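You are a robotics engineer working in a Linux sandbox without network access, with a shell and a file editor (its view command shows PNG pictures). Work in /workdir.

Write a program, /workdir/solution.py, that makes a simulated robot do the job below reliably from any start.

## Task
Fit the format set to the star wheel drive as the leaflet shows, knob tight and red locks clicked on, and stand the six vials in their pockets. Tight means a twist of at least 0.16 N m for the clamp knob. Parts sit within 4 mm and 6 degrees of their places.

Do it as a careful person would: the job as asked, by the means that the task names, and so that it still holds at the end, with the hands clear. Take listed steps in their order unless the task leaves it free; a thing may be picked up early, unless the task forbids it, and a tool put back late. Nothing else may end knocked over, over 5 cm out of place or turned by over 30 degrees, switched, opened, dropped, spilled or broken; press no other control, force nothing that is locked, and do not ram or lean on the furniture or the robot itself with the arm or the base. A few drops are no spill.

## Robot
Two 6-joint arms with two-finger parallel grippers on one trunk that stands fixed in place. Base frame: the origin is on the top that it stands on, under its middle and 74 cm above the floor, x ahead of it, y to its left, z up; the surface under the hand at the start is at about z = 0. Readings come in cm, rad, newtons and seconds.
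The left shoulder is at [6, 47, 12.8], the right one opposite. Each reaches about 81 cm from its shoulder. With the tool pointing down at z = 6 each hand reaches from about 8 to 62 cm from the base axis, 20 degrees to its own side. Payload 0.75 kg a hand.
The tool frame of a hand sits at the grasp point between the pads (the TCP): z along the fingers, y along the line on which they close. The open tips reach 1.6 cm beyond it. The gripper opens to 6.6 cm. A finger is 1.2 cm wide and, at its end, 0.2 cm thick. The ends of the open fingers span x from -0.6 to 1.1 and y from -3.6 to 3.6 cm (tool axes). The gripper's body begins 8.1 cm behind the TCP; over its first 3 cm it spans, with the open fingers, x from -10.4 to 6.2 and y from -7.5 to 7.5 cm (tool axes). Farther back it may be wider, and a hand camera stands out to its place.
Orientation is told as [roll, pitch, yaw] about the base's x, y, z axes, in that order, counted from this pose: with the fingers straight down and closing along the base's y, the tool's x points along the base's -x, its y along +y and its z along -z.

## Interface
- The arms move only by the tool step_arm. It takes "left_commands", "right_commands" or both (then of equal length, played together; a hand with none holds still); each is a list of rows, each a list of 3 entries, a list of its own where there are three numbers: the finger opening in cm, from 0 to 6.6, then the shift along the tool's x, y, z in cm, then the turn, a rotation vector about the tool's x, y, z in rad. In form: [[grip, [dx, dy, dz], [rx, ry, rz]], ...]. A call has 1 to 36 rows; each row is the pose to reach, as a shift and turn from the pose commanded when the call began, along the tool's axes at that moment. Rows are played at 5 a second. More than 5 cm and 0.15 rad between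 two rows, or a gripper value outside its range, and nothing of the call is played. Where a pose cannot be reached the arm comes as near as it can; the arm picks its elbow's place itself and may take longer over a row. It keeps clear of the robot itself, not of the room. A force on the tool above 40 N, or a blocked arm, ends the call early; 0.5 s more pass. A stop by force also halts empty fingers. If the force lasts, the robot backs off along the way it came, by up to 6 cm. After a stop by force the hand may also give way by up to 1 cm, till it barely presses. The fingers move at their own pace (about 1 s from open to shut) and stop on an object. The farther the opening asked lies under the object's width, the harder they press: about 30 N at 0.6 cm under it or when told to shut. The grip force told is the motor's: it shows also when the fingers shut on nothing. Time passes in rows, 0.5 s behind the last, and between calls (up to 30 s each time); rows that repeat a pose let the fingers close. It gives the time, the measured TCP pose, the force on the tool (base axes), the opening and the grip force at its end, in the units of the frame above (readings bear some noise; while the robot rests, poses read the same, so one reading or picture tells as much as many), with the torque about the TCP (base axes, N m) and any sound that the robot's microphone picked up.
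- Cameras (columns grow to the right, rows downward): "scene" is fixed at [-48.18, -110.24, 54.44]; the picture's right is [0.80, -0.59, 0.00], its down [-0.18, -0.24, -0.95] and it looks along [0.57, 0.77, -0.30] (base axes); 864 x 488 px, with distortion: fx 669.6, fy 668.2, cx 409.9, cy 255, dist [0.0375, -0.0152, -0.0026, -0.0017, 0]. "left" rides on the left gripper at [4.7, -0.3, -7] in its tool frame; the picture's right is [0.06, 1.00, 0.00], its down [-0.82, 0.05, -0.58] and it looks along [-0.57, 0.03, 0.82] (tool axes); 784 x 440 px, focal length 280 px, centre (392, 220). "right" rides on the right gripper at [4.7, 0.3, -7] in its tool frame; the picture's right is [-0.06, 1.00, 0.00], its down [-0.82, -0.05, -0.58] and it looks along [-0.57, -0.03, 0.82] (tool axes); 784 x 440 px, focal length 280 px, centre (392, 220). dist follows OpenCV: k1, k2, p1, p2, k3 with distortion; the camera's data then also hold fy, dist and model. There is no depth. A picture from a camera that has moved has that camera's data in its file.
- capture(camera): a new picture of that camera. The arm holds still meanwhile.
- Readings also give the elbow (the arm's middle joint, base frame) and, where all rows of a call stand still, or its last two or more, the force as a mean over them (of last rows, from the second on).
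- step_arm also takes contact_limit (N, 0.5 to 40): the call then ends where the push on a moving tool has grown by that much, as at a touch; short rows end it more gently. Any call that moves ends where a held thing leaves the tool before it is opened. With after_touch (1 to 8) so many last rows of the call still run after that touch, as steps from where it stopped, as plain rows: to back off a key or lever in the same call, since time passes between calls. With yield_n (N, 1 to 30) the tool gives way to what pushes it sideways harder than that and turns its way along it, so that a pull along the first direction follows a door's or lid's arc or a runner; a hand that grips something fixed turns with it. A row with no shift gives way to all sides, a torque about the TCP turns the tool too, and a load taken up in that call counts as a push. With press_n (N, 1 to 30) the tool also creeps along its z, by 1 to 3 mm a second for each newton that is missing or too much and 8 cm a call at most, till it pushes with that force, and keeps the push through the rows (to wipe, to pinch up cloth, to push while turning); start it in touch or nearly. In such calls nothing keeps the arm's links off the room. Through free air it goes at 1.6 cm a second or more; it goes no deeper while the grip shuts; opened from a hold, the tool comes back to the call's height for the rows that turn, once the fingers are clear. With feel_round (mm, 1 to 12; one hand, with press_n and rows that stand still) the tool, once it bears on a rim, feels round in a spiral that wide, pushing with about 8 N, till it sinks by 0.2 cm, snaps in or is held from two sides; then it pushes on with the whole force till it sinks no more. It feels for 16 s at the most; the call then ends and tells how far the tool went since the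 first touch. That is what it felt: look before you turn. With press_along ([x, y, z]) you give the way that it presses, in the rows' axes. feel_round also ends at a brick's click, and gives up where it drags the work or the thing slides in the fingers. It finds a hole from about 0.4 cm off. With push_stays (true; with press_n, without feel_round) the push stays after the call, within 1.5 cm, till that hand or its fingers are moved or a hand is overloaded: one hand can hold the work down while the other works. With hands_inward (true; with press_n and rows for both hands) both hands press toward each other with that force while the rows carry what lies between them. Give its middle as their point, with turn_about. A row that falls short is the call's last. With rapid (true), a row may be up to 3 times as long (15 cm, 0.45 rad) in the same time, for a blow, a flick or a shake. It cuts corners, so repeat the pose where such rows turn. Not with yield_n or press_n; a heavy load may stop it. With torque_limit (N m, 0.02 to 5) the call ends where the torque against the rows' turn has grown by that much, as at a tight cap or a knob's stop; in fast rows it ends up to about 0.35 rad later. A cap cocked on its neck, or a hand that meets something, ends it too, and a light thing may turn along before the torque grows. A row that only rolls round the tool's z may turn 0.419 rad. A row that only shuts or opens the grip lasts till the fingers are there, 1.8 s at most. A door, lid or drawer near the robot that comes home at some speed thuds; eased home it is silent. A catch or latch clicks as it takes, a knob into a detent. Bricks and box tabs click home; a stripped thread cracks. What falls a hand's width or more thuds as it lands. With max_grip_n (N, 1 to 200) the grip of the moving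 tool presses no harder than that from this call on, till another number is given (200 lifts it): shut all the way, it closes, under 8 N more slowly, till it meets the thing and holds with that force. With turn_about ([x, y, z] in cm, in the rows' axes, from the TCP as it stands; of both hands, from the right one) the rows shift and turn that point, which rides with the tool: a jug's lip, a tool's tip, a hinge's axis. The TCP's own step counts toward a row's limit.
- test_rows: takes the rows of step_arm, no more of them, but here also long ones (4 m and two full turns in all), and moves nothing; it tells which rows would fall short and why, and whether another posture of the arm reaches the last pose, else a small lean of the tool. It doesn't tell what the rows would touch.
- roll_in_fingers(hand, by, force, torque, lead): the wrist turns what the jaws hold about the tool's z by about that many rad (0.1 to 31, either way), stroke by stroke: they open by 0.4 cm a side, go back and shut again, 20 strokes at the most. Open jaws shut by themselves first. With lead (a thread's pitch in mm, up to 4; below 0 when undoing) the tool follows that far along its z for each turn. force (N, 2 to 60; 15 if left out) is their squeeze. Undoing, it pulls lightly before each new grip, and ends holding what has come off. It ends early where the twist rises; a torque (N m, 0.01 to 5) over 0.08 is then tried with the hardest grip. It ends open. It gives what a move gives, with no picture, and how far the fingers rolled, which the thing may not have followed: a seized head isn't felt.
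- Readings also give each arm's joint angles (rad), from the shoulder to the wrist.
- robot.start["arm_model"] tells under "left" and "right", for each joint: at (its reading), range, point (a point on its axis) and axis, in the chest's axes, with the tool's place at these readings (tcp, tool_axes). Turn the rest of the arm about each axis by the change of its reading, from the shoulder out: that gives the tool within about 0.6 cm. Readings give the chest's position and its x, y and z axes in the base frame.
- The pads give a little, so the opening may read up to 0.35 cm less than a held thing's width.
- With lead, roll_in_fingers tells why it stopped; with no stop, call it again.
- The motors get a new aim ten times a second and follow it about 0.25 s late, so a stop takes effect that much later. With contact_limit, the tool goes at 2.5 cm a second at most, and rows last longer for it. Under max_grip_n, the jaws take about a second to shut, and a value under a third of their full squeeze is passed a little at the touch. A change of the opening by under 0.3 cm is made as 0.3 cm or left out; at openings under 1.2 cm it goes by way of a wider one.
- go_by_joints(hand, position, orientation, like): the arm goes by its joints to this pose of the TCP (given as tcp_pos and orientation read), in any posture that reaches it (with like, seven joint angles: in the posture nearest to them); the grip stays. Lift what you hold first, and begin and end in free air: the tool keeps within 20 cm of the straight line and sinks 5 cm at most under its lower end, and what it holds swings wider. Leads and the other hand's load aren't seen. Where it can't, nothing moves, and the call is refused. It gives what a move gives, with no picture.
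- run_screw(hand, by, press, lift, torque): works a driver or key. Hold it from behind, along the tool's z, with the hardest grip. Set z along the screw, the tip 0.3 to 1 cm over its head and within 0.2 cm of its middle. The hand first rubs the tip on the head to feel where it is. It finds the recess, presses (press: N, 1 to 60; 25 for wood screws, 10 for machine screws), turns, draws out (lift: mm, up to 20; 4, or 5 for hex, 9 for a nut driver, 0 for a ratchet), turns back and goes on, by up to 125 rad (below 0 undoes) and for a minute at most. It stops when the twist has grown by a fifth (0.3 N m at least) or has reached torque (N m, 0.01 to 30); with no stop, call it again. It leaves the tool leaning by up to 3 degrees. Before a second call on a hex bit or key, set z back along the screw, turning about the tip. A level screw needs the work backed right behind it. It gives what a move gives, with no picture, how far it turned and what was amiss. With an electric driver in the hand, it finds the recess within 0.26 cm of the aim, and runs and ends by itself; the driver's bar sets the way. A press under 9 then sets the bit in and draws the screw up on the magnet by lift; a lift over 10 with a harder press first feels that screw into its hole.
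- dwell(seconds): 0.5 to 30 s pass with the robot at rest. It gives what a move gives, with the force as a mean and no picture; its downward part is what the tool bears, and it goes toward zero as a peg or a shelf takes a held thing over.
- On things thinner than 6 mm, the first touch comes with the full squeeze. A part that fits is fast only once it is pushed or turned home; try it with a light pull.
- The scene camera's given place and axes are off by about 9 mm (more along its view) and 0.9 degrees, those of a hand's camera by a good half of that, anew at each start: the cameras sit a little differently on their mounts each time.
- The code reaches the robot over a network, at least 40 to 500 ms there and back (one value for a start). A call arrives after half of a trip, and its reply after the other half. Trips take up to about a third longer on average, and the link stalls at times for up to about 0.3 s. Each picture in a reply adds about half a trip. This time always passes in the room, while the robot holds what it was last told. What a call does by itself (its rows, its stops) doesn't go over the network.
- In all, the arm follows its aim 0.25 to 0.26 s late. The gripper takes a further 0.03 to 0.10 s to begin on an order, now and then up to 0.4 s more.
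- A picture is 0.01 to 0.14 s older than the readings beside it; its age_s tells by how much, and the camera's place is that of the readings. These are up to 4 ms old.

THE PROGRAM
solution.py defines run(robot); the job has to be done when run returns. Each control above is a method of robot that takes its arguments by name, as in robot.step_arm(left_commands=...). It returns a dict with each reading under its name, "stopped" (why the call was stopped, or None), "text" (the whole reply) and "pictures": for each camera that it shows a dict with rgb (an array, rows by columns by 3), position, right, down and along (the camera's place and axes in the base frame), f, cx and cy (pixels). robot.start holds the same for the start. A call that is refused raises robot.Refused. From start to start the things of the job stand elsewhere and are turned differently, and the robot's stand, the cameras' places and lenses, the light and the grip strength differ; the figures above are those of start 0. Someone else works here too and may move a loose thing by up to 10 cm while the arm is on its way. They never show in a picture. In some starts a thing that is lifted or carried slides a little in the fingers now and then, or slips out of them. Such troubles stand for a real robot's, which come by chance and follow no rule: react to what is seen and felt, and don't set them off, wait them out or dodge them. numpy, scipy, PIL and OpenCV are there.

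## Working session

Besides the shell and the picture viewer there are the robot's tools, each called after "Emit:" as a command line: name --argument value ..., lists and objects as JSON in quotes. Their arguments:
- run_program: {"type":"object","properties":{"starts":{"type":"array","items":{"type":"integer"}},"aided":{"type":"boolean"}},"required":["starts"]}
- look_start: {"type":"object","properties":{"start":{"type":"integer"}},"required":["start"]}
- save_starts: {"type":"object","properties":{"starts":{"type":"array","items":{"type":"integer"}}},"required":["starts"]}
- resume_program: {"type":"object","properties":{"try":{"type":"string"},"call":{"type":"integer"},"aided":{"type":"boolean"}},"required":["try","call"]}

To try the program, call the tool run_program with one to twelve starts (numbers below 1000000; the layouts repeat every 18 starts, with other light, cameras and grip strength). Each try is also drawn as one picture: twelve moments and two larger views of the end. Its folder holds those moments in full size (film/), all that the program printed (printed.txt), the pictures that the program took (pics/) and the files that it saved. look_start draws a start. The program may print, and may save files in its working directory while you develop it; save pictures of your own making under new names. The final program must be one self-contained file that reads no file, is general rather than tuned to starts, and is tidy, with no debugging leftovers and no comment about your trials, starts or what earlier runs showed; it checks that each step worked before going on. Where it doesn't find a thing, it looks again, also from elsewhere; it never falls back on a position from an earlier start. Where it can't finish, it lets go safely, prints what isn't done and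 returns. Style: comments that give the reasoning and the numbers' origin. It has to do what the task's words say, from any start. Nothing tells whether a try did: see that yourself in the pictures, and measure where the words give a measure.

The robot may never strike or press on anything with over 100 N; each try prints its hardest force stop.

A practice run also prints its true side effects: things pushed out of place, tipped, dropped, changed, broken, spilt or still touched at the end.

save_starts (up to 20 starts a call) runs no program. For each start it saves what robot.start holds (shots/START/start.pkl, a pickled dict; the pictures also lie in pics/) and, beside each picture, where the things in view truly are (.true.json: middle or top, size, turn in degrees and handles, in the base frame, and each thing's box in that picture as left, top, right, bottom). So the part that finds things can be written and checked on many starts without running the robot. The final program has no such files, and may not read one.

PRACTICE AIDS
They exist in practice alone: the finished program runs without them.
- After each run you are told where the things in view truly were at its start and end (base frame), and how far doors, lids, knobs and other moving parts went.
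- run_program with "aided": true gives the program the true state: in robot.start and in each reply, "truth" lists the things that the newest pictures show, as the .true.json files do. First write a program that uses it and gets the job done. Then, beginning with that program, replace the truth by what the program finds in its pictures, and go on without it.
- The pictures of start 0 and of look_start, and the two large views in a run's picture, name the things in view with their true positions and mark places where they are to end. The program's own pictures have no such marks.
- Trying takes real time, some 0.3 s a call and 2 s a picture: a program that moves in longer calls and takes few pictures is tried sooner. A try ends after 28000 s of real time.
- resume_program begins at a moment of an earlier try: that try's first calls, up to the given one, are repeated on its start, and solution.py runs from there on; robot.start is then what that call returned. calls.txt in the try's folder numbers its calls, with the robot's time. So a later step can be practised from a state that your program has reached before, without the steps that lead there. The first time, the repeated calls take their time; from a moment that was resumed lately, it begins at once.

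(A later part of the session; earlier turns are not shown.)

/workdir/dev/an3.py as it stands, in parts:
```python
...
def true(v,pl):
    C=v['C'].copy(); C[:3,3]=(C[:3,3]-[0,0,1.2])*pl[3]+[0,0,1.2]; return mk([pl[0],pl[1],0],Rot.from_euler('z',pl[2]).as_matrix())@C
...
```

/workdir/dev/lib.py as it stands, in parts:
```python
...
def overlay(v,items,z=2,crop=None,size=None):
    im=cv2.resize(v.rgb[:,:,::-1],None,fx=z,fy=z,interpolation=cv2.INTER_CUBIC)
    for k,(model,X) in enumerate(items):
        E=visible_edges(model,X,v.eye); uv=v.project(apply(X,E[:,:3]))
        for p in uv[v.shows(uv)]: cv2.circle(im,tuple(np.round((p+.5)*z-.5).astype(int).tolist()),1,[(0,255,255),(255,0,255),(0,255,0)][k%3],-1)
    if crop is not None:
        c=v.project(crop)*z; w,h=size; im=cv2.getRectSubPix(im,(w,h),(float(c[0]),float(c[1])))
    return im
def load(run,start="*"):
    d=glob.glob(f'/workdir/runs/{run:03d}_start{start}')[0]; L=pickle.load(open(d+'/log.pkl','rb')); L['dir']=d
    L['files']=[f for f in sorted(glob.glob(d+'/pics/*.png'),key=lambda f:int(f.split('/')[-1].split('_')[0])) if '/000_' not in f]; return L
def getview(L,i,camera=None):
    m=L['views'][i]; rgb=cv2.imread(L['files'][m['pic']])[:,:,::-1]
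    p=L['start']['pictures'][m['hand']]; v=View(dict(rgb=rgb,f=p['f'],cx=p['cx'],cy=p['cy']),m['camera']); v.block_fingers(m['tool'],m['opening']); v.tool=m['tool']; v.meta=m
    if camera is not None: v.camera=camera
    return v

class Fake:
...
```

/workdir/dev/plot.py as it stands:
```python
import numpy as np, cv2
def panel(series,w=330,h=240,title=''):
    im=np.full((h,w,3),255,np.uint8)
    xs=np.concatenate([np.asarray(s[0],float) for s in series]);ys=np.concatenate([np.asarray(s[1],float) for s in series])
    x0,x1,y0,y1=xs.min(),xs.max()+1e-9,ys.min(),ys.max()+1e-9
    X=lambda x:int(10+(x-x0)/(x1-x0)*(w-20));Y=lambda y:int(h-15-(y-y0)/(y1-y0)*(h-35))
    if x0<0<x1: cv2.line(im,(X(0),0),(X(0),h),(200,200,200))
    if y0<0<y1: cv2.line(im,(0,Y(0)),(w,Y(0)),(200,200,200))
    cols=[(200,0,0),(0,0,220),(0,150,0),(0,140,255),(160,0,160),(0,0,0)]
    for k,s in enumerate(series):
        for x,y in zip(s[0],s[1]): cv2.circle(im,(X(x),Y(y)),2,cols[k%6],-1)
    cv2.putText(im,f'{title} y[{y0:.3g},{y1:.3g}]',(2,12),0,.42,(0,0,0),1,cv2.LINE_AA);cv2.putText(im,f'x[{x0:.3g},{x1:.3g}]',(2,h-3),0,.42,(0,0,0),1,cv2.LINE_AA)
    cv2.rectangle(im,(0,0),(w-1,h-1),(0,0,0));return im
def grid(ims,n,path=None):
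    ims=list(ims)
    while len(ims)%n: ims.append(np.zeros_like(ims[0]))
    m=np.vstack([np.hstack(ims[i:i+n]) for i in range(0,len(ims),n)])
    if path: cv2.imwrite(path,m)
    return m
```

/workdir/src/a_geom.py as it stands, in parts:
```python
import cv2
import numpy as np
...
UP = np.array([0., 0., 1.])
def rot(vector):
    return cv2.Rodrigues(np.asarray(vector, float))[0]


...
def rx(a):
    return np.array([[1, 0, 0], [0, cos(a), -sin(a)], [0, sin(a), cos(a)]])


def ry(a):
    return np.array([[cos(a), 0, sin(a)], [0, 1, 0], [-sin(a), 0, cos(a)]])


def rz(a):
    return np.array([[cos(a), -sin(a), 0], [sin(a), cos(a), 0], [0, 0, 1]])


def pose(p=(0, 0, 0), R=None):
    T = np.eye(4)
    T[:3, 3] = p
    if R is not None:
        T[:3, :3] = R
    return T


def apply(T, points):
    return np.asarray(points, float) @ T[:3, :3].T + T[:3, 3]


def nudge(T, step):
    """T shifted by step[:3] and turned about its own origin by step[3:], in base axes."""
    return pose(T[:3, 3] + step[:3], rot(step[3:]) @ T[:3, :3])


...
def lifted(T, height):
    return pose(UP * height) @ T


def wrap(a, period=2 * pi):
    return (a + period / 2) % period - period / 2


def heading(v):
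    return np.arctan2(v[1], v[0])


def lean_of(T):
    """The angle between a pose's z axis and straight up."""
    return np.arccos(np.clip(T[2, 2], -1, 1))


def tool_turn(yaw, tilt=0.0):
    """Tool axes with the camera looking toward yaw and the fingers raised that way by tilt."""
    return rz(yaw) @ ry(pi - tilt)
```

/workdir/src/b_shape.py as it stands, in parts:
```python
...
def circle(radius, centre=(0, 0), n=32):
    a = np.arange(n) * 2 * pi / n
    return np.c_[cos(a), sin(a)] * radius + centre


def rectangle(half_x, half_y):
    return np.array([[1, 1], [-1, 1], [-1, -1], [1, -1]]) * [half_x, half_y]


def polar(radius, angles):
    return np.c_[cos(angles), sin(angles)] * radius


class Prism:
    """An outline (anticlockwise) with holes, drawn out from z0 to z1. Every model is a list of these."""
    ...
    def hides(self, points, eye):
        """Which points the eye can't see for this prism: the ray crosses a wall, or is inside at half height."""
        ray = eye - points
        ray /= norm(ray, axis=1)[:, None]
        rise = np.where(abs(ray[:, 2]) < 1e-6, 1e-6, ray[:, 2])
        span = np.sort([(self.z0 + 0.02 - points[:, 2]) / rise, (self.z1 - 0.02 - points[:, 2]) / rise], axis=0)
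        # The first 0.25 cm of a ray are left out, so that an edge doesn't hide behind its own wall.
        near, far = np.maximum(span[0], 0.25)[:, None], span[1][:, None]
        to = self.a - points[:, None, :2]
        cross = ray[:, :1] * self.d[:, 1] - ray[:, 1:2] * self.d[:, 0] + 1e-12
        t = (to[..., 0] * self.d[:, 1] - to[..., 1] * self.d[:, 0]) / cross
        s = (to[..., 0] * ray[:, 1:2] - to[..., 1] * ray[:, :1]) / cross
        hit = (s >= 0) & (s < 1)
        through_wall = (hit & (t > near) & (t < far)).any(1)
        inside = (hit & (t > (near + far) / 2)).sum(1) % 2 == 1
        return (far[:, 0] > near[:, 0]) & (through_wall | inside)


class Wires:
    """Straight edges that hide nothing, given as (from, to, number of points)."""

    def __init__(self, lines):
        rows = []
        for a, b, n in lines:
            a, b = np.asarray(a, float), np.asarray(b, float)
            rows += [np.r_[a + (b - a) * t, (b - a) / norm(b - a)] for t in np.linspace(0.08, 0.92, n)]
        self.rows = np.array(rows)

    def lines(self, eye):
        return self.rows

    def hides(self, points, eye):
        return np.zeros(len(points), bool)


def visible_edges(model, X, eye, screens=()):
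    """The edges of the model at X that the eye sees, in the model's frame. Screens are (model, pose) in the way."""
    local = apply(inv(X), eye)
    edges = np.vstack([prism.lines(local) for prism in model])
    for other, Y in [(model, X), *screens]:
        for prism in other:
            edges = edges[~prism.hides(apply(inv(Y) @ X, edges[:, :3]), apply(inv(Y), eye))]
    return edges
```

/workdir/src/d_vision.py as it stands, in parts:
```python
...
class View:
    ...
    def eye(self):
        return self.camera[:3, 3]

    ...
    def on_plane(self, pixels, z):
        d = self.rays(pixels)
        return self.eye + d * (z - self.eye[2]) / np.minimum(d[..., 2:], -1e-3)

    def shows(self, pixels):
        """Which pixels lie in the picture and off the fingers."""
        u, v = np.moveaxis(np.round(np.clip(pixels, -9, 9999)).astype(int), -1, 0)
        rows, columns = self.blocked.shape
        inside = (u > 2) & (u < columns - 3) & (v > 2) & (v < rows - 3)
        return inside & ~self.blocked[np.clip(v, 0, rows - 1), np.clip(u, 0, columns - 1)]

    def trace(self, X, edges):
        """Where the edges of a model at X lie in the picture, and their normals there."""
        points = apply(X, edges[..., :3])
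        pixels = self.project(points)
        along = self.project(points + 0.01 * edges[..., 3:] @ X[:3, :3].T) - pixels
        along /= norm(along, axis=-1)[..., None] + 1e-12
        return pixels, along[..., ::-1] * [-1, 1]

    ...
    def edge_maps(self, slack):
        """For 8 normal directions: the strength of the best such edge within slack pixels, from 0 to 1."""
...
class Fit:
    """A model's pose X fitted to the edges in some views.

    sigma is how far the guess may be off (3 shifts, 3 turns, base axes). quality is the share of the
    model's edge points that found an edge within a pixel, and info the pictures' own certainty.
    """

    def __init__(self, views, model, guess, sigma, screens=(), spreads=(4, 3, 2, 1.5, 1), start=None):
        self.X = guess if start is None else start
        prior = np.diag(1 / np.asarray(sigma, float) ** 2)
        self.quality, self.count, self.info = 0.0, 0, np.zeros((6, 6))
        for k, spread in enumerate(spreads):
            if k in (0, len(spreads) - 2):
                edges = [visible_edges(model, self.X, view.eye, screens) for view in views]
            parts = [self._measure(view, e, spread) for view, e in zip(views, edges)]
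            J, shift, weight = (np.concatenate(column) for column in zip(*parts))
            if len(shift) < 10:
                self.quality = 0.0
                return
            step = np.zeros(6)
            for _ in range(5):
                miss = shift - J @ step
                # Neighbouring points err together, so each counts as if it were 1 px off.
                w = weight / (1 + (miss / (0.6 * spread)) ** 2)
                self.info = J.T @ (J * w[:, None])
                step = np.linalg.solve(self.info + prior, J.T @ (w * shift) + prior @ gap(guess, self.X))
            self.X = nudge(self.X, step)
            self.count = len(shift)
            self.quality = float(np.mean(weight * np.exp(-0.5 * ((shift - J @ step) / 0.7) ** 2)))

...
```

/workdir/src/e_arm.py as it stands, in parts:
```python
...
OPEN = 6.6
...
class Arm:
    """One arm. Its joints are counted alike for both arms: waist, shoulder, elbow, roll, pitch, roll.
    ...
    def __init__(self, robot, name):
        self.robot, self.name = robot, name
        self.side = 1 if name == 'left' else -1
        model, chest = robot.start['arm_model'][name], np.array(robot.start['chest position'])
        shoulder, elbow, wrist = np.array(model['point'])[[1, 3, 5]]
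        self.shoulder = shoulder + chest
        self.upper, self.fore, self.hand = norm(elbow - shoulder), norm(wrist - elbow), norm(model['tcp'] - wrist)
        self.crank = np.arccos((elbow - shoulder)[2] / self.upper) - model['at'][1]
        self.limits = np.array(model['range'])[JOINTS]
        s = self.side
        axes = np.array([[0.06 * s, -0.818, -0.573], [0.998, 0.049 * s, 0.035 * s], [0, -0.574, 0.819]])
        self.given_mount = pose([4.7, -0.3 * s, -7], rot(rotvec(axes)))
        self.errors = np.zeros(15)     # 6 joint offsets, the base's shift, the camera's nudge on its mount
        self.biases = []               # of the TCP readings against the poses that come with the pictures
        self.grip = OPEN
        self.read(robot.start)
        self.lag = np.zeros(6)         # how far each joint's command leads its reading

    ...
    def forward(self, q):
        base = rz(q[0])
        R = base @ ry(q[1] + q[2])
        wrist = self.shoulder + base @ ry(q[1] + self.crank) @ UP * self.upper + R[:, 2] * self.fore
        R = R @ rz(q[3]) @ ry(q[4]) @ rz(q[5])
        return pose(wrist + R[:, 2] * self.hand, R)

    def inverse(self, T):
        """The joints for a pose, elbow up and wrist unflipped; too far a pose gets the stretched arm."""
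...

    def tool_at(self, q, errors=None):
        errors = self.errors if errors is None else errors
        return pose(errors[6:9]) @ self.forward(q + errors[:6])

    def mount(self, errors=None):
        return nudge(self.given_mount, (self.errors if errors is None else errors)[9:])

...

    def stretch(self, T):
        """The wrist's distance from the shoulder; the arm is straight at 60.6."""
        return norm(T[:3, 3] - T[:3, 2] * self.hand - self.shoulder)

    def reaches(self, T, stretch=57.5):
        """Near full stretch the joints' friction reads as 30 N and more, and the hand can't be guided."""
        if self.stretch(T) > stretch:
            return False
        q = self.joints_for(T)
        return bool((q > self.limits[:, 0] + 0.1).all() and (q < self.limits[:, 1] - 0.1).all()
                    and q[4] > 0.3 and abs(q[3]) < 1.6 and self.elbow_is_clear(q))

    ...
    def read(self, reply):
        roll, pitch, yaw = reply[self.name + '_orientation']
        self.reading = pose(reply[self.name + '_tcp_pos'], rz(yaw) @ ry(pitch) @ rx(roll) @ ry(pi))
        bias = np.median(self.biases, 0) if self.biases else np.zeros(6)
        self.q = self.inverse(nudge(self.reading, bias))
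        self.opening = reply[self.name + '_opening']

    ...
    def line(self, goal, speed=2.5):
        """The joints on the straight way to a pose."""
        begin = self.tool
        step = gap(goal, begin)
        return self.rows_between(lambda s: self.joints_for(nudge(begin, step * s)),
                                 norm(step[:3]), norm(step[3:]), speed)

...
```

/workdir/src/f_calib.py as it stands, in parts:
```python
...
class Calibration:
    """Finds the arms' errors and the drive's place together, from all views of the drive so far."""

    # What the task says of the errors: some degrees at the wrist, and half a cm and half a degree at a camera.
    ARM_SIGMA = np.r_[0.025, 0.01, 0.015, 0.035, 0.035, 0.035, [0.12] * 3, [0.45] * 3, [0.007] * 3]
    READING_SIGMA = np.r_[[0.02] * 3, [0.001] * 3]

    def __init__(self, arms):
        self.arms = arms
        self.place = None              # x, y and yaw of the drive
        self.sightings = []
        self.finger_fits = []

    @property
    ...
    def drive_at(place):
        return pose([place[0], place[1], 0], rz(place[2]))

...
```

View /workdir/viz/a.png

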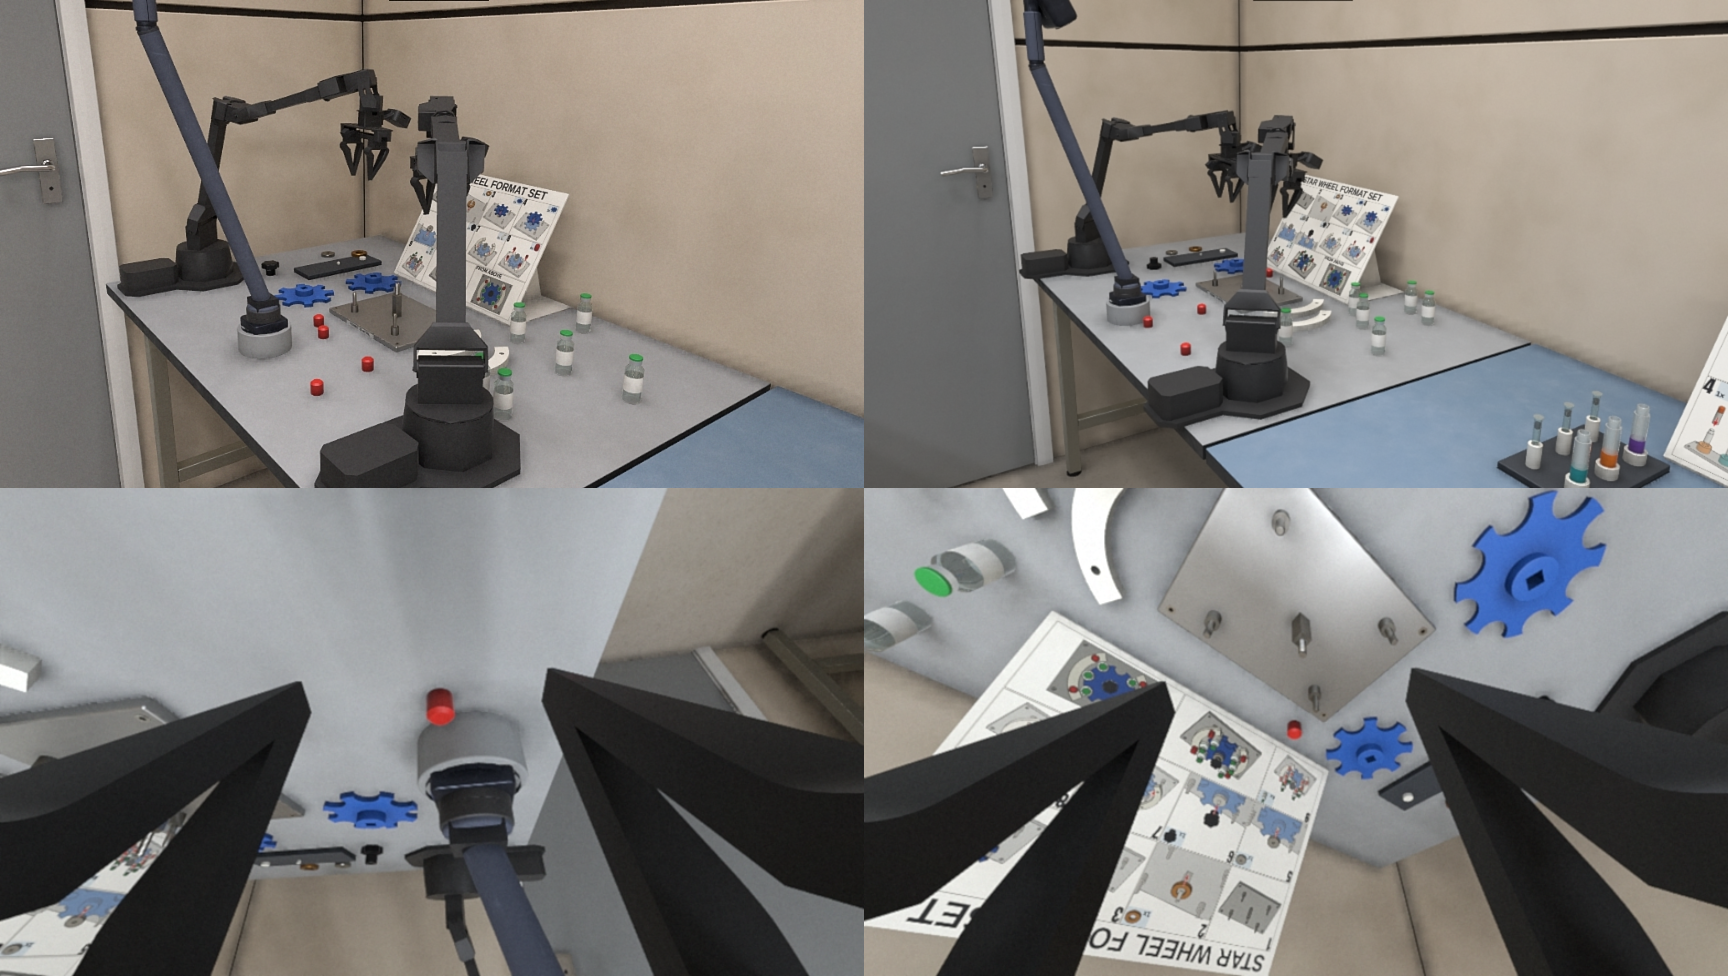

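```bash
cd /workdir/dev; cat > an9.py <<'EOF'
from lib import *
from scipy.optimize import minimize
ims=[]
def leaf(W,H,a,z0):
    top=np.array([H*sin(a),0,z0+H*cos(a)]); b=np.array([0,0,z0]); y=np.array([0,W/2,0])
    return [Wires([(b-y,b+y,40),(b-y,top-y,30),(b+y,top+y,30),(top-y,top+y,40)])]
for s in (14,2):
    L=load(7,s); arms={h:Arm(Fake(L['start']),h) for h in('left','right')}; place,errs=L['cal']
    for a,e in zip(arms.values(),errs): a.errors=e
    V=[]
    for i in range(16):
        v=getview(L,i); a=arms[v.meta['hand']]; v.camera=a.tool_at(v.meta['q'])@a.mount(); V.append(v)
    D=Calibration.drive_at(place)
    if s==14:
        c=apply(inv(D),V[8].on_plane([[173,112.5],[420,257]],0.3)); print(c); p=np.array([norm(c[0]-c[1]),30,.55,.3,c[:,0].mean(),c[:,1].mean(),0])
    def pts(p): return leaf(*p[:4])[0].rows,D@pose([p[4],p[5],0],rz(p[6]))
    for slack in (8,4,2):
        maps=[v.edge_maps(slack) for v in V]
        def score(p):
            E,X=pts(p); t=0
            for v,m in zip(V,maps):
                pix,n=v.trace(X,E); k=v.shows(pix); u=np.round(pix[k]).astype(int); way=np.round(np.arctan2(n[k,1],n[k,0])/(pi/8)).astype(int)%8; t+=(m[way,u[:,1],u[:,0]]-.5).sum()
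            return t
        rng=np.random.default_rng(0); best=score(p)
        for k in range(1200):
            q=p+rng.normal(size=7)*[.5,1.5,.03,.1,.3,.3,.01]*(rng.random(7)<.4)*slack/6; sc=score(q)
            if sc>best: best,p=sc,q
    print(s,p,best)
    E,X=pts(p); ims+=[overlay(V[i],[(leaf(*p[:4]),X)],z=.75) for i in (1,9,12)]
grid(ims,3,'/workdir/viz/a.png')
EOF
python3 an9.py
```

```text
[[ 16.976 -20.713   0.3  ]
 [ 17.441  21.41    0.3  ]]
14 [40.328 18.172  0.405 -0.085 17.049 -0.117  0.001] 517.406
2 [41.585  9.471  0.481  0.363 16.531 -0.003  0.003] 594.1778
```

View /workdir/viz/a.png

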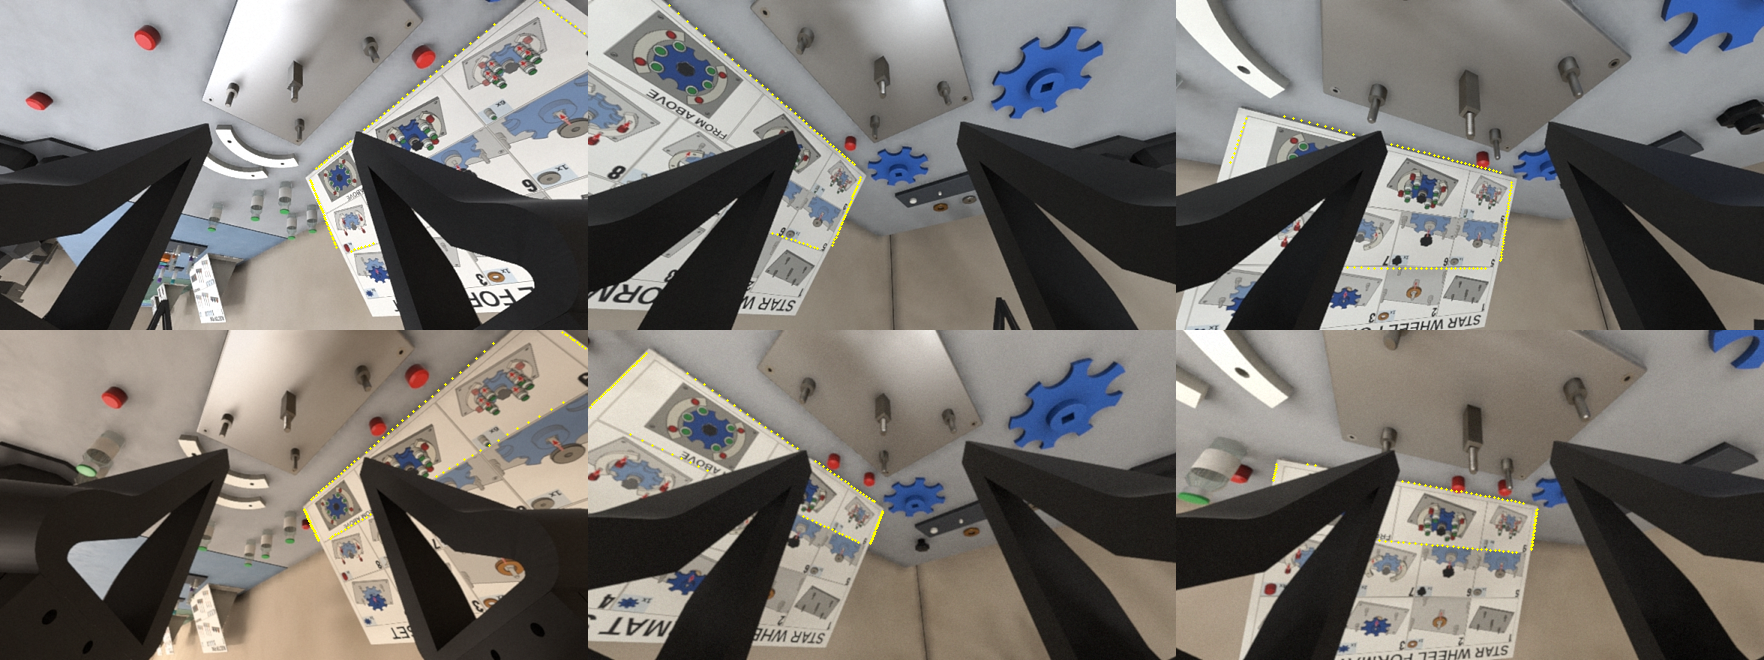

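```bash
cd /workdir/src; python3 - <<'EOF'
s=open('b_shape.py').read()
s=s.replace('''        return (far[:, 0] > near[:, 0]) & (through_wall | inside)

''','''        return (far[:, 0] > near[:, 0]) & (through_wall | inside)

    def beside(self, points):
        """How far points lie outside the outline, seen from above; below 0 inside."""
        n = len(self.loops[0])
        to, d = points[:, None, :2] - self.a[:n], self.d[:n]
        t = np.clip((to * d).sum(2) / (d * d).sum(1), 0, 1)
        s = to[..., 1] / (d[:, 1] + 1e-12)
        inside = ((s >= 0) & (s < 1) & (s * d[:, 0] > to[..., 0])).sum(1) % 2
        return norm(to - t[..., None] * d, axis=2).min(1) * (1 - 2 * inside)

    def distance(self, points):
        """How far points lie outside the solid; below 0 inside."""
        out = np.array([self.beside(points), np.maximum(self.z0 - points[:, 2], points[:, 2] - self.z1)])
        return norm(np.maximum(out, 0), axis=0) + np.minimum(out.max(0), 0)

    def skin(self):
        """Points along its two rims."""
        p = self.rims[0][0]
        p = p[::len(p) // 24 + 1]
        return np.vstack([np.c_[p, np.full(len(p), z)] for z in (self.z0, self.z1)])


class Cylinder(Prism):
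    def __init__(self, radius, z0, z1, centre=(0, 0), **options):
        super().__init__(circle(radius, centre, 48 if radius > 1 else 24), z0, z1, **options)
        self.radius, self.centre = radius, centre

    def beside(self, points):
        return norm(points[:, :2] - self.centre, axis=1) - self.radius

''')
open('b_shape.py','w').write(s)

s=open('e_arm.py').read()
s=s.replace("""np.zeros(15)     # 6 joint offsets, the base's shift, the camera's nudge on its mount""","""np.zeros(17)     # 6 joint offsets, the camera's nudge on its mount, the base's shift and lean""")
i=s.index("    def tool_at(self"); j=s.index("    def stretch(")
s=s[:i]+'''    def base(self, errors):
        return pose(self.shoulder + errors[12:15], rot([*errors[15:], 0])) @ pose(-self.shoulder)

    def tool_at(self, q, errors=None):
        errors = self.errors if errors is None else errors
        return self.base(errors) @ self.forward(q + errors[:6])

    def mount(self, errors=None):
        return nudge(self.given_mount, (self.errors if errors is None else errors)[6:12])

    def joints_for(self, T):
        return self.inverse(inv(self.base(self.errors)) @ T) - self.errors[:6]

'''+s[j:]
open('e_arm.py','w').write(s)
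s=open('f_calib.py').read()
s=s.replace("[0.12] * 3, [0.45] * 3, [0.007] * 3]","[0.45] * 3, [0.007] * 3, 0.3, 0.3, 0.1, 0.004, 0.004]").replace("np.r_[[0.02] * 3, [0.001] * 3]","np.r_[[0.015] * 3, [0.0007] * 3]")
open('f_calib.py','w').write(s)
EOF
cat > c_parts.py <<'EOF'
# ---------------------------------------------------------------- the parts
# Sizes were measured from close pictures, to about 0.1 mm. The drive's frame has its origin on the
# table under the shaft, and its y toward a guide.

PLATE_TOP = 1.2
SHAFT_TOP, STUD_TOP = 5.9, 8.5
POST_SHOULDER, POST_TOP = 2.78, 5.38
POSTS = rectangle(5.78, 7.4)
PLATE = ([Prism(rectangle(9.09, 12.36), 0, PLATE_TOP, pitch=1.2, edges='top'),
          Prism(rectangle(0.697, 0.697), PLATE_TOP, SHAFT_TOP, pitch=0.45),
          Cylinder(0.386, SHAFT_TOP, STUD_TOP, edges='top sides')]
         + [Cylinder(0.797, PLATE_TOP, POST_SHOULDER, c, pitch=0.45) for c in POSTS]
         + [Cylinder(0.392, POST_SHOULDER, POST_TOP, c, edges='top sides') for c in POSTS]
         + [Cylinder(0.2, PLATE_TOP, PLATE_TOP + 0.04, c, edges='top') for c in rectangle(8.03, 11.34)])
POCKET_CIRCLE, GUIDE_CIRCLE = 6.41, 9.39


def star(outer=6.81, pocket=1.65):
    """A wheel's outline: eight round pockets in a disc, the first one on the x axis."""
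    mouth = np.arccos((outer ** 2 + POCKET_CIRCLE ** 2 - pocket ** 2) / (2 * outer * POCKET_CIRCLE))
    lip = np.arccos((outer ** 2 - POCKET_CIRCLE ** 2 - pocket ** 2) / (2 * POCKET_CIRCLE * pocket))
    one = np.vstack([polar(pocket, np.linspace(-lip, lip - 2 * pi, 13)) + [POCKET_CIRCLE, 0],
                     polar(outer, np.linspace(mouth, pi / 4 - mouth, 4)[1:-1])])
    return np.vstack([one @ rz(k * pi / 4)[:2, :2].T for k in range(8)])


def band(n):
    """A guide's outline, with the origin in the middle of the band and x away from the wheel."""
    angles = np.linspace(-0.978, 0.978, n)
    return np.vstack([polar(10.71, angles), polar(8.07, angles[::-1])]) - [GUIDE_CIRCLE, 0]


def lobes():
    angles = np.arange(72) * 2 * pi / 72
    return polar((1.98 + 0.17 * cos(6 * angles))[:, None], angles)


class Kind:
    """A kind of part. Its frame has the origin under its middle, and z up as it is fitted.

    model gives its edges and solid its bulk. The fingers take it where it is width wide, at the height
    hold, which lies depth behind their tips; they come from one of the directions in grips.
    It looks the same after a turn by period (0: after any turn).
    """

    def __init__(self, name, count, model, width, hold, depth, period=0.0, grips=range(0, 360, 15), solid=None):
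        self.name, self.count, self.model, self.solid = name, count, model, solid or model
        self.width, self.hold, self.depth, self.period, self.grips = width, hold, depth, period, np.radians(grips)
        self.skin = np.vstack([prism.skin() for prism in self.solid])
        self.height, self.radius = self.skin[:, 2].max(), norm(self.skin[:, :2], axis=1).max()


RING = Kind('bronze ring', 1, [Cylinder(2.19, 0, 0.76, holes=[circle(1.03)], pitch=0.25)], 4.4, 0.42, 0.35)
WASHER = Kind('washer', 1, [Cylinder(1.885, 0, 0.76, holes=[circle(0.425)], pitch=0.2)], 3.8, 0.42, 0.35)
WHEEL = Kind('star wheel', 2,
             [Prism(star(), 0, 0.79, pitch=0.5), Cylinder(2.05, 0.79, 2.2, holes=[rectangle(0.72, 0.72)])],
             4.1, 1.55, 0.55, period=pi / 2)
GUIDE = Kind('guide', 2,
             [Prism(band(33), 0, 1.4, [circle(0.41, (7.4 - GUIDE_CIRCLE, y), 16) for y in (-5.78, 5.78)])],
             2.64, 0.75, 0.55, period=2 * pi, grips=(90, 270))
KNOB = Kind('knob', 1, [Prism(lobes(), 1.9, 3.1, pitch=0.25), Cylinder(1.125, 0, 1.9, pitch=0.25)],
            3.75, 2.5, 0.55, period=pi / 3, grips=range(0, 360, 60))
LOCK = Kind('lock', 4, [Cylinder(1.087, 0, 1.82, pitch=0.2), Cylinder(0.81, 1.82, 2.17, pitch=0.2, edges='top')],
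            2.2, 1.1, 0.7)
# Of a vial only the cap and the label have clear edges; the rest is glass.
VIAL = Kind('vial', 6, [Cylinder(1.09, 7.5, 7.8, pitch=0.2), Cylinder(1.52, 2.0, 4.66)], 3.0, 5.1, 0.7,
            solid=[Cylinder(1.5, 0, 6.5), Cylinder(1.1, 6.5, 7.8)])
KINDS = [RING, WHEEL, WASHER, KNOB, GUIDE, LOCK, VIAL]

# What else stands on the table: the leaflet, an A3 card that leans back 25 degrees on a stand (its
# frame lies at the middle of its foot), and a black board.
LEAFLET_TOP = 29.7 * np.array([sin(0.44), 0, cos(0.44)])
LEAFLET = [Wires([([0, -21, 0.2], [0, 21, 0.2], 40)] + [([0, y, 0.2], LEAFLET_TOP + [0, y, 0], 25) for y in (-21, 21)])]
LEAFLET_BULK = [Prism([[0, 0], [20, 0], [14, 27.5], [12.6, 27.5]], -21, 21)]   # drawn from the side
BOARD = [Prism(rectangle(11, 4), 0, 1.2, pitch=0.8)]

# The corners of a finger's outline as its own camera sees it, in tool axes, with y counted from the pad.
FINGER_OUTLINE = np.array([[1.58, 1.81, -2.2], [0.83, 0.17, 1.6], [0.83, -0.03, 1.63], [-0.18, 0.0, 1.62],
                           [-1.86, 0.46, -3.0]])
FINGER_TIP = 1.62


def finger_model(opening):
    lines = []
    for side in (-1, 1):
        knuckle, tip_outer, tip_near, tip_far, root = (FINGER_OUTLINE + [0, opening / 2, 0]) * [1, side, 1]
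        lines += [(tip_outer, knuckle, 20), (tip_near, tip_far, 8), (tip_far, root, 20)]
    return [Wires(lines)]


@functools.cache
def hand_points(opening):
    """Points on the hand in tool axes, each with the room that it needs. The body is as the task gives it."""
    rows = []
    for z in (FINGER_TIP, 1.0, 0.3, -0.5, -1.3, -2.2, -3.3, -4.5, -6):
        back = FINGER_TIP - z
        for x in np.linspace(-0.2 - 0.36 * back, 0.85 + 0.2 * back, 3):
            for y in (0, min(0.2 + 0.43 * back, 3)):
                rows += [[x, side * (opening / 2 + y), z, 0.06 * back] for side in (-1, 1)]
    for x in np.linspace(-10.4, 6.2, 8):
        for y in np.linspace(-1, 1, 7) * (7.5 if abs(x) < 4 else 3):
            rows += [[x, y, z, 0.7] for z in (-8.1, -11.1, -14)]
    rows += [[0, 0, z, 6] for z in (-17, -20)]
    return np.array(rows)


EOF
sed -i 's/^import cv2$/import functools\n\nimport cv2/' a_geom.py
python3 - <<'EOF'
s=open('/workdir/src/d_vision.py').read()
s=s.replace('''    sigma is how far the guess may be off (3 shifts, 3 turns, base axes). quality''','''    sigma is how far the guess may be off (3 shifts, 3 turns, along axes). quality''')
s=s.replace('''spreads=(4, 3, 2, 1.5, 1), start=None):
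        self.X = guess if start is None else start
        prior = np.diag(1 / np.asarray(sigma, float) ** 2)
''','''spreads=(4, 3, 2, 1.5, 1), start=None, axes=np.eye(3)):
        self.X = guess if start is None else start
        axes = np.kron(np.eye(2), axes)
        prior = axes @ np.diag(1 / np.asarray(sigma, float) ** 2) @ axes.T
''')
open('/workdir/src/d_vision.py','w').write(s)
EOF
cat > g_bench.py <<'EOF'
# ---------------------------------------------------------------- what stands where

class Thing:
    def __init__(self, kind, X):
        self.kind, self.X = kind, X
        self.fitted = False

    @property
    def middle(self):
        return apply(self.X, UP * self.kind.height / 2)


class Body:
    """Something in the way: prisms at a pose, and the room to be left around them."""

    def __init__(self, prisms, X, room=0.0):
        self.prisms, self.X, self.room, self.back = prisms, X, room, inv(X)
        corners = np.vstack([np.c_[p.a, np.full(len(p.a), z)] for p in prisms for z in (p.z0, p.z1)])
        self.low, self.high = corners.min(0), corners.max(0)

    def clearance(self, points, needs):
        """The least gap to points that need so much room each; gaps over 3 cm don't matter."""
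        local = apply(self.back, points)
        reach = (needs + self.room + 3)[:, None]
        near = ((local > self.low - reach) & (local < self.high + reach)).all(1)
        if not near.any():
            return 3.0
        return min((prism.distance(local[near]) - needs[near]).min() for prism in self.prisms) - self.room


class Bench:
    """The table with all that is known to stand on it."""

    def __init__(self, arms, calibration):
        self.calibration = calibration
        self.things = []
        self.leaflet = self.board = None
        # The robot itself: a mast that leans back from a round foot, and each arm's plate and waist.
        self.robot = [Body([Cylinder(4.7, 0, 5), Cylinder(3.5, 5, 12)], pose(), 0.6),
                      Body([Cylinder(2.2, 0, 60)], pose([0, 0, 10], ry(-0.42)), 2.5)]
        self.robot += [Body([Cylinder(10.5, 0, 1.2), Cylinder(7.5, 0, 9), Cylinder(6.5, 9, 22)],
                            pose(arm.shoulder * [1, 1, 0]), 0.6) for arm in arms]

    @property
    def drive(self):
        return self.calibration.drive

    def loose(self, kind=None):
        return [t for t in self.things if not t.fitted and kind in (None, t.kind)]

    def on_table(self, points, border=0.0):
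        """The table is 80 by 120 cm, and the drive stands 37 cm from its far edge."""
        x, y, _ = np.moveaxis(apply(inv(self.drive), points), -1, 0)
        return (x > border - 43) & (x < 37 - border) & (abs(y) < 60 - border)

    def fixtures(self):
        """Walls stand just beyond the table's far and left edges."""
        bodies = [Body(PLATE[:-4], self.drive),
                  Body([Prism(rectangle(20, 100), 0, 90)], self.drive @ pose([57, 0, 0])),
                  Body([Prism(rectangle(100, 20), 0, 90)], self.drive @ pose([0, 84, 0]))]
        if self.leaflet is not None:
            bodies.append(Body(LEAFLET_BULK, self.leaflet @ pose(R=rx(pi / 2)), 0.3))
        if self.board is not None:
            bodies.append(Body(BOARD, self.board))
        return bodies + self.robot

    def bodies(self, without=None):
        return self.fixtures() + [Body(t.kind.solid, t.X) for t in self.things if t is not without]

    def floor(self, point, without=None):
        """The height of what a part would lie on at this place."""
        flat = [(PLATE[:1], self.drive)] + [(BOARD, self.board)] * (self.board is not None)
        flat += [(t.kind.solid, t.X) for t in self.things if t.kind in (WHEEL, GUIDE) and t is not without]
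        return max([0] + [X[2, 3] + prism.z1 for model, X in flat for prism in model
                          if prism.beside(apply(inv(X), [point]))[0] < 0])

    def screens(self, without=None):
        """What may hide a part's edges."""
        return [(PLATE[:-4], self.drive)] + [(t.kind.solid, t.X) for t in self.things if t is not without]


def clearances(bodies, T, points):
    """The gaps between points (tool axes, with the room that each needs) and the table and each body."""
    placed = apply(T, points[:, :3])
    return np.array([(placed[:, 2] - points[:, 3]).min()] + [body.clearance(placed, points[:, 3]) for body in bodies])


EOF
cat > h_plan.py <<'EOF'
# ---------------------------------------------------------------- choosing grasps

STEP = np.radians(15)


def grasp(kind, yaw, tilt):
    """The tool's pose in the part's frame. Only the last cm of the fingers touches, around x = 0.3."""
    R = tool_turn(yaw, tilt)
    pad = np.array([0.0 if kind is KNOB and abs(tilt) < 0.01 else 0.3, 0, FINGER_TIP - kind.depth])
    hold = kind.hold
    if abs(tilt) < 1 and kind in (RING, WASHER, WHEEL, GUIDE):
        # On a flat part, the lower corner of a tilted fingertip must not reach deeper than a level one.
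        hold += max((R @ (pad - [x, 0, FINGER_TIP]))[2] for x in (-0.2, 0.85)) - kind.depth
    return pose(UP * hold - R @ pad, R)


def jaw_opening(kind):
    """Wide enough for a part that is 5 mm off, or a knob taken across its lobes."""
    return min(OPEN, kind.width + (1.6 if kind is KNOB else 1.1))


def pose_cost(arm, bodies, T, opening, rise):
    """How awkward it is to come down to T from rise cm above; infinite where that can't be done."""
    if T[2, 2] > -0.5 or abs(T[2, 1]) > 0.6 or not arm.reaches(T) or not arm.reaches(lifted(T, rise), 58.6):
        return np.inf
    gaps = clearances(bodies, T, hand_points(opening))
    if gaps.min() < 0:
        return np.inf
    q = arm.joints_for(T)
    strain = (max(arm.stretch(lifted(T, rise)) - 52, 0) / 5) ** 2 + q[3] ** 2 + (q[5] / 2.2) ** 2 + max(0.8 - q[4], 0) * 4
    return strain + 6 * np.exp(-gaps[1:] / 0.35).sum() + 0.5 * np.exp(-gaps[1:] / 1.2).sum()


class Move:
    """One arm takes a part with the grasp (yaw, tilt) and brings it to the pose goal."""

    def __init__(self, cost, arm, yaw, tilt, goal):
        self.cost, self.arm, self.yaw, self.tilt, self.goal = cost, arm, yaw, tilt, goal


class Planner:
    """Weighs the ways to bring one part somewhere, with the table as it is now."""

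    # Tilts of the fingers against the part's axis; those past 50 degrees serve to turn a part over.
    TILTS = np.radians(np.arange(-170, 181, 10))

    def __init__(self, arms, bench, thing):
        self.arms, self.bench, self.thing, self.kind = arms, bench, thing, thing.kind
        self.bodies = bench.bodies(without=thing)
        self.known = {}

    def costs(self, arm, X, tilt, rise):
        """The cost of each direction of the grasp, for the part at X."""
        key = arm.name, X.tobytes(), tilt, rise
        if key not in self.known:
            self.known[key] = np.array([pose_cost(arm, self.bodies, X @ grasp(self.kind, yaw, tilt), jaw_opening(self.kind), rise)
                                        for yaw in self.kind.grips])
        return self.known[key]

    def move(self, X, goal, rise=4.0, most_tilt=pi, tilt_cost=3.0):
        """The best single move from X to goal, or None. The goal may be turned as the part's symmetry allows."""
        best, grips = None, self.kind.grips
        turns = grips[:, None] - grips
        alike = abs(wrap(turns, self.kind.period or STEP)) < 1e-6
        for tilt in sorted(self.TILTS[abs(self.TILTS) <= most_tilt], key=abs):
            base = tilt_cost * tilt ** 2
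            for arm in self.arms:
                if best and base > best.cost:
                    return best
                taking = self.costs(arm, X, tilt, 5.0)
                if taking.min() == np.inf:
                    continue
                total = np.where(alike, base + taking[:, None] + self.costs(arm, goal, tilt, rise), np.inf)
                # All else being equal, the wrist had better roll little between the two places.
                total = total + 0.1 * abs(wrap(heading(goal[:3, 0]) - heading(X[:3, 0]) - turns))
                i, j = np.unravel_index(total.argmin(), total.shape)
                if total[i, j] < (best.cost if best else np.inf):
                    best = Move(total[i, j], arm, grips[i], tilt, goal @ pose(R=rz(-turns[i, j])))
        return best

    def free_places(self):
        """Places on the bare table with room for the part and the fingers, roomy ones first, 5 cm apart."""
        grid = np.array([[x, y, 0.5] for x in np.arange(8, 60, 1.5) for y in np.arange(-40, 40, 1.5)])
        room = np.min([prism.distance(apply(body.back, grid)) - body.room for body in self.bodies for prism in body.prisms], 0)
        need = 4.0 if self.kind is GUIDE else self.kind.radius + 1.2
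        places = []
        for k in np.argsort(-room):
            if room[k] > need and self.bench.on_table(grid[k], 8) and all(norm(grid[k] - p) > 5 for p in places):
                places.append(grid[k])
        return [p * [1, 1, 0] for p in places]

    def has_room(self, X):
        skin = np.c_[self.kind.skin, np.zeros(len(self.kind.skin))]
        return clearances(self.bodies, X, skin)[1:].min() > 1.0

    def stopover(self, goal, rise, most_tilt):
        """The best move to a free place from which one more move leads to the goal, or None."""
        X, best = self.thing.X, None
        places = sorted(self.free_places(), key=lambda p: max(norm(p - arm.shoulder) for arm in self.arms))
        tried = 0
        for place in places:
            for yaw in np.arange(12) * pi / 6 if self.kind is GUIDE else [0]:
                Y = pose(place, rz(yaw))
                first = self.has_room(Y) and self.move(X, Y, tilt_cost=3.0 * (lean_of(X) < 0.8))
                second = first and self.move(Y, goal, rise, most_tilt)
                if second:
                    tried += 1
                    first.cost += second.cost
                    if not best or first.cost < best.cost:
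                        best = first
            if tried >= 4:
                break
        return best


EOF
cd ../dev; cat > sim.py <<'EOF'
from lib import *
NAMES={'bronze thrust ring':RING,'thick steel washer':WASHER,'star wheel':WHEEL,'curved guide':GUIDE,'clamp knob':KNOB,'quick lock':LOCK,'test vial':VIAL}
DR={0:(28,-4),5:(28,-4),3:(33,1),8:(33,1),14:(33,1),15:(33,1),10:(38,6)}
def truth_things(th):
    out=[]
    for t in th:
        k=NAMES[t['name']]; X=pose([*t['centre'][:2],t['foot_top_z'][0]],rz(np.radians(t['yaw'])))
        if k is GUIDE: X=X@pose([1.75,0,0])
        out.append(Thing(k,X)); out[-1].t=t
    return out
def world(s):
    S=pickle.load(open(f'/workdir/shots/{s}/start.pkl','rb')); arms=[Arm(Fake(S),h) for h in('left','right')]; cal=Calibration(arms); cal.place=np.r_[DR.get(s,(38,-4)),0.]
    b=Bench(arms,cal); b.leaflet=b.drive@pose([16.5,0,0]); b.board=b.drive@pose([4.5,36.5,0]); th=[]
    for c in ('scene','left','right'):
        T=json.load(open(f'/workdir/shots/{s}/pics/000_{c}.true.json')); T=T if isinstance(T,list) else T['things']
        th+=[t for t in T if t['name'] in NAMES and not any(t['centre']==u['centre'] for u in th)]
    b.things=truth_things(th); return arms,b
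def seats(D):
    r=[(RING,D@pose([0,0,1.2]),7.8,.7),(WHEEL,D@pose([0,0,2]),7,.7),(WHEEL,D@pose([0,0,4.2]),4.8,.7),(WASHER,D@pose([0,0,6.4]),2.6,.7),(KNOB,D@pose([0,0,7.2]),1.8,0.01)]
    r+=[(GUIDE,D@pose([0,s*GUIDE_CIRCLE,2.8],rz(s*pi/2)),3.2,.7) for s in(1,-1)]+[(LOCK,D@pose([*p,4.2]),2,.7) for p in POSTS]
    return r+[(VIAL,D@pose([*polar(POCKET_CIRCLE,np.radians([a]))[0],1.2]),5,.7) for a in(45,90,135,-45,-90,-135)]
if __name__=='__main__':
  import sys
  for s in map(int,sys.argv[1:]):
    arms,b=world(s); t0=time.time(); line=[]
    for kind,goal,rise,mt in seats(b.drive):
        if not b.loose(kind): continue
        ms=[(Planner(arms,b,t).move(t.X,goal,rise,mt),t) for t in b.loose(kind)]; m,t=min(ms,key=lambda m:m[0].cost if m[0] else 1e9); txt=''
        if not m:
            m=Planner(arms,b,t).stopover(goal,rise,mt)
            if m: txt='via%s%.0f(%.0f,%.0f)'%(m.arm.name[0],m.tilt*57.3,*m.goal[:2,3]); t.X=m.goal; m=Planner(arms,b,t).move(t.X,goal,rise,mt)
        line.append(kind.name[:4]+':'+txt+('%s%.0f/%.0f'%(m.arm.name[0].upper(),m.tilt*57.3,m.cost) if m else 'NONE')); t.X=goal; t.fitted=True
    print(s,'%.0fs'%(time.time()-t0),' '.join(line))
EOF
python3 sim.py 0 2 3 10
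```

```text
0 15s bron:L10/8 star:L10/3 star:L10/4 wash:L10/5 knob:vial-10(14,-7)R0/2 guid:R10/9 guid:R0/6 lock:L0/5 lock:R0/5 lock:R-10/6 vial:R10/5 vial:R0/6 vial:R-10/7 vial:R10/4 vial:R-10/7 vial:R-20/11
2 10s bron:L20/9 star:L20/4 star:R20/4 wash:L20/6 knob:vial10(23,-2)R0/3 guid:viar-10(12,2)L0/8 guid:R0/6 lock:L30/8 lock:L20/9 lock:R30/16 vial:R20/6 vial:R-40/9 vial:R-10/8 vial:R0/5 vial:R10/5 vial:R20/7
3 10s bron:L10/8 star:L10/3 star:L10/3 wash:L10/5 knob:L0/4 guid:viar0(12,-2)L0/7 guid:R0/6 lock:L10/6 lock:R20/7 lock:L20/10 vial:R20/7 vial:R-40/13 vial:R10/10 vial:R10/5 vial:R10/5 vial:R10/7
10 10s bron:L0/9 star:L10/3 star:L0/3 wash:L0/5 knob:NONE guid:viar-10(12,2)L10/8 guid:R10/6 lock:L0/5 lock:L0/8 lock:R20/14 vial:L10/5 vial:L10/5 vial:L40/14 vial:R30/7 vial:R20/5 vial:R10/7
```

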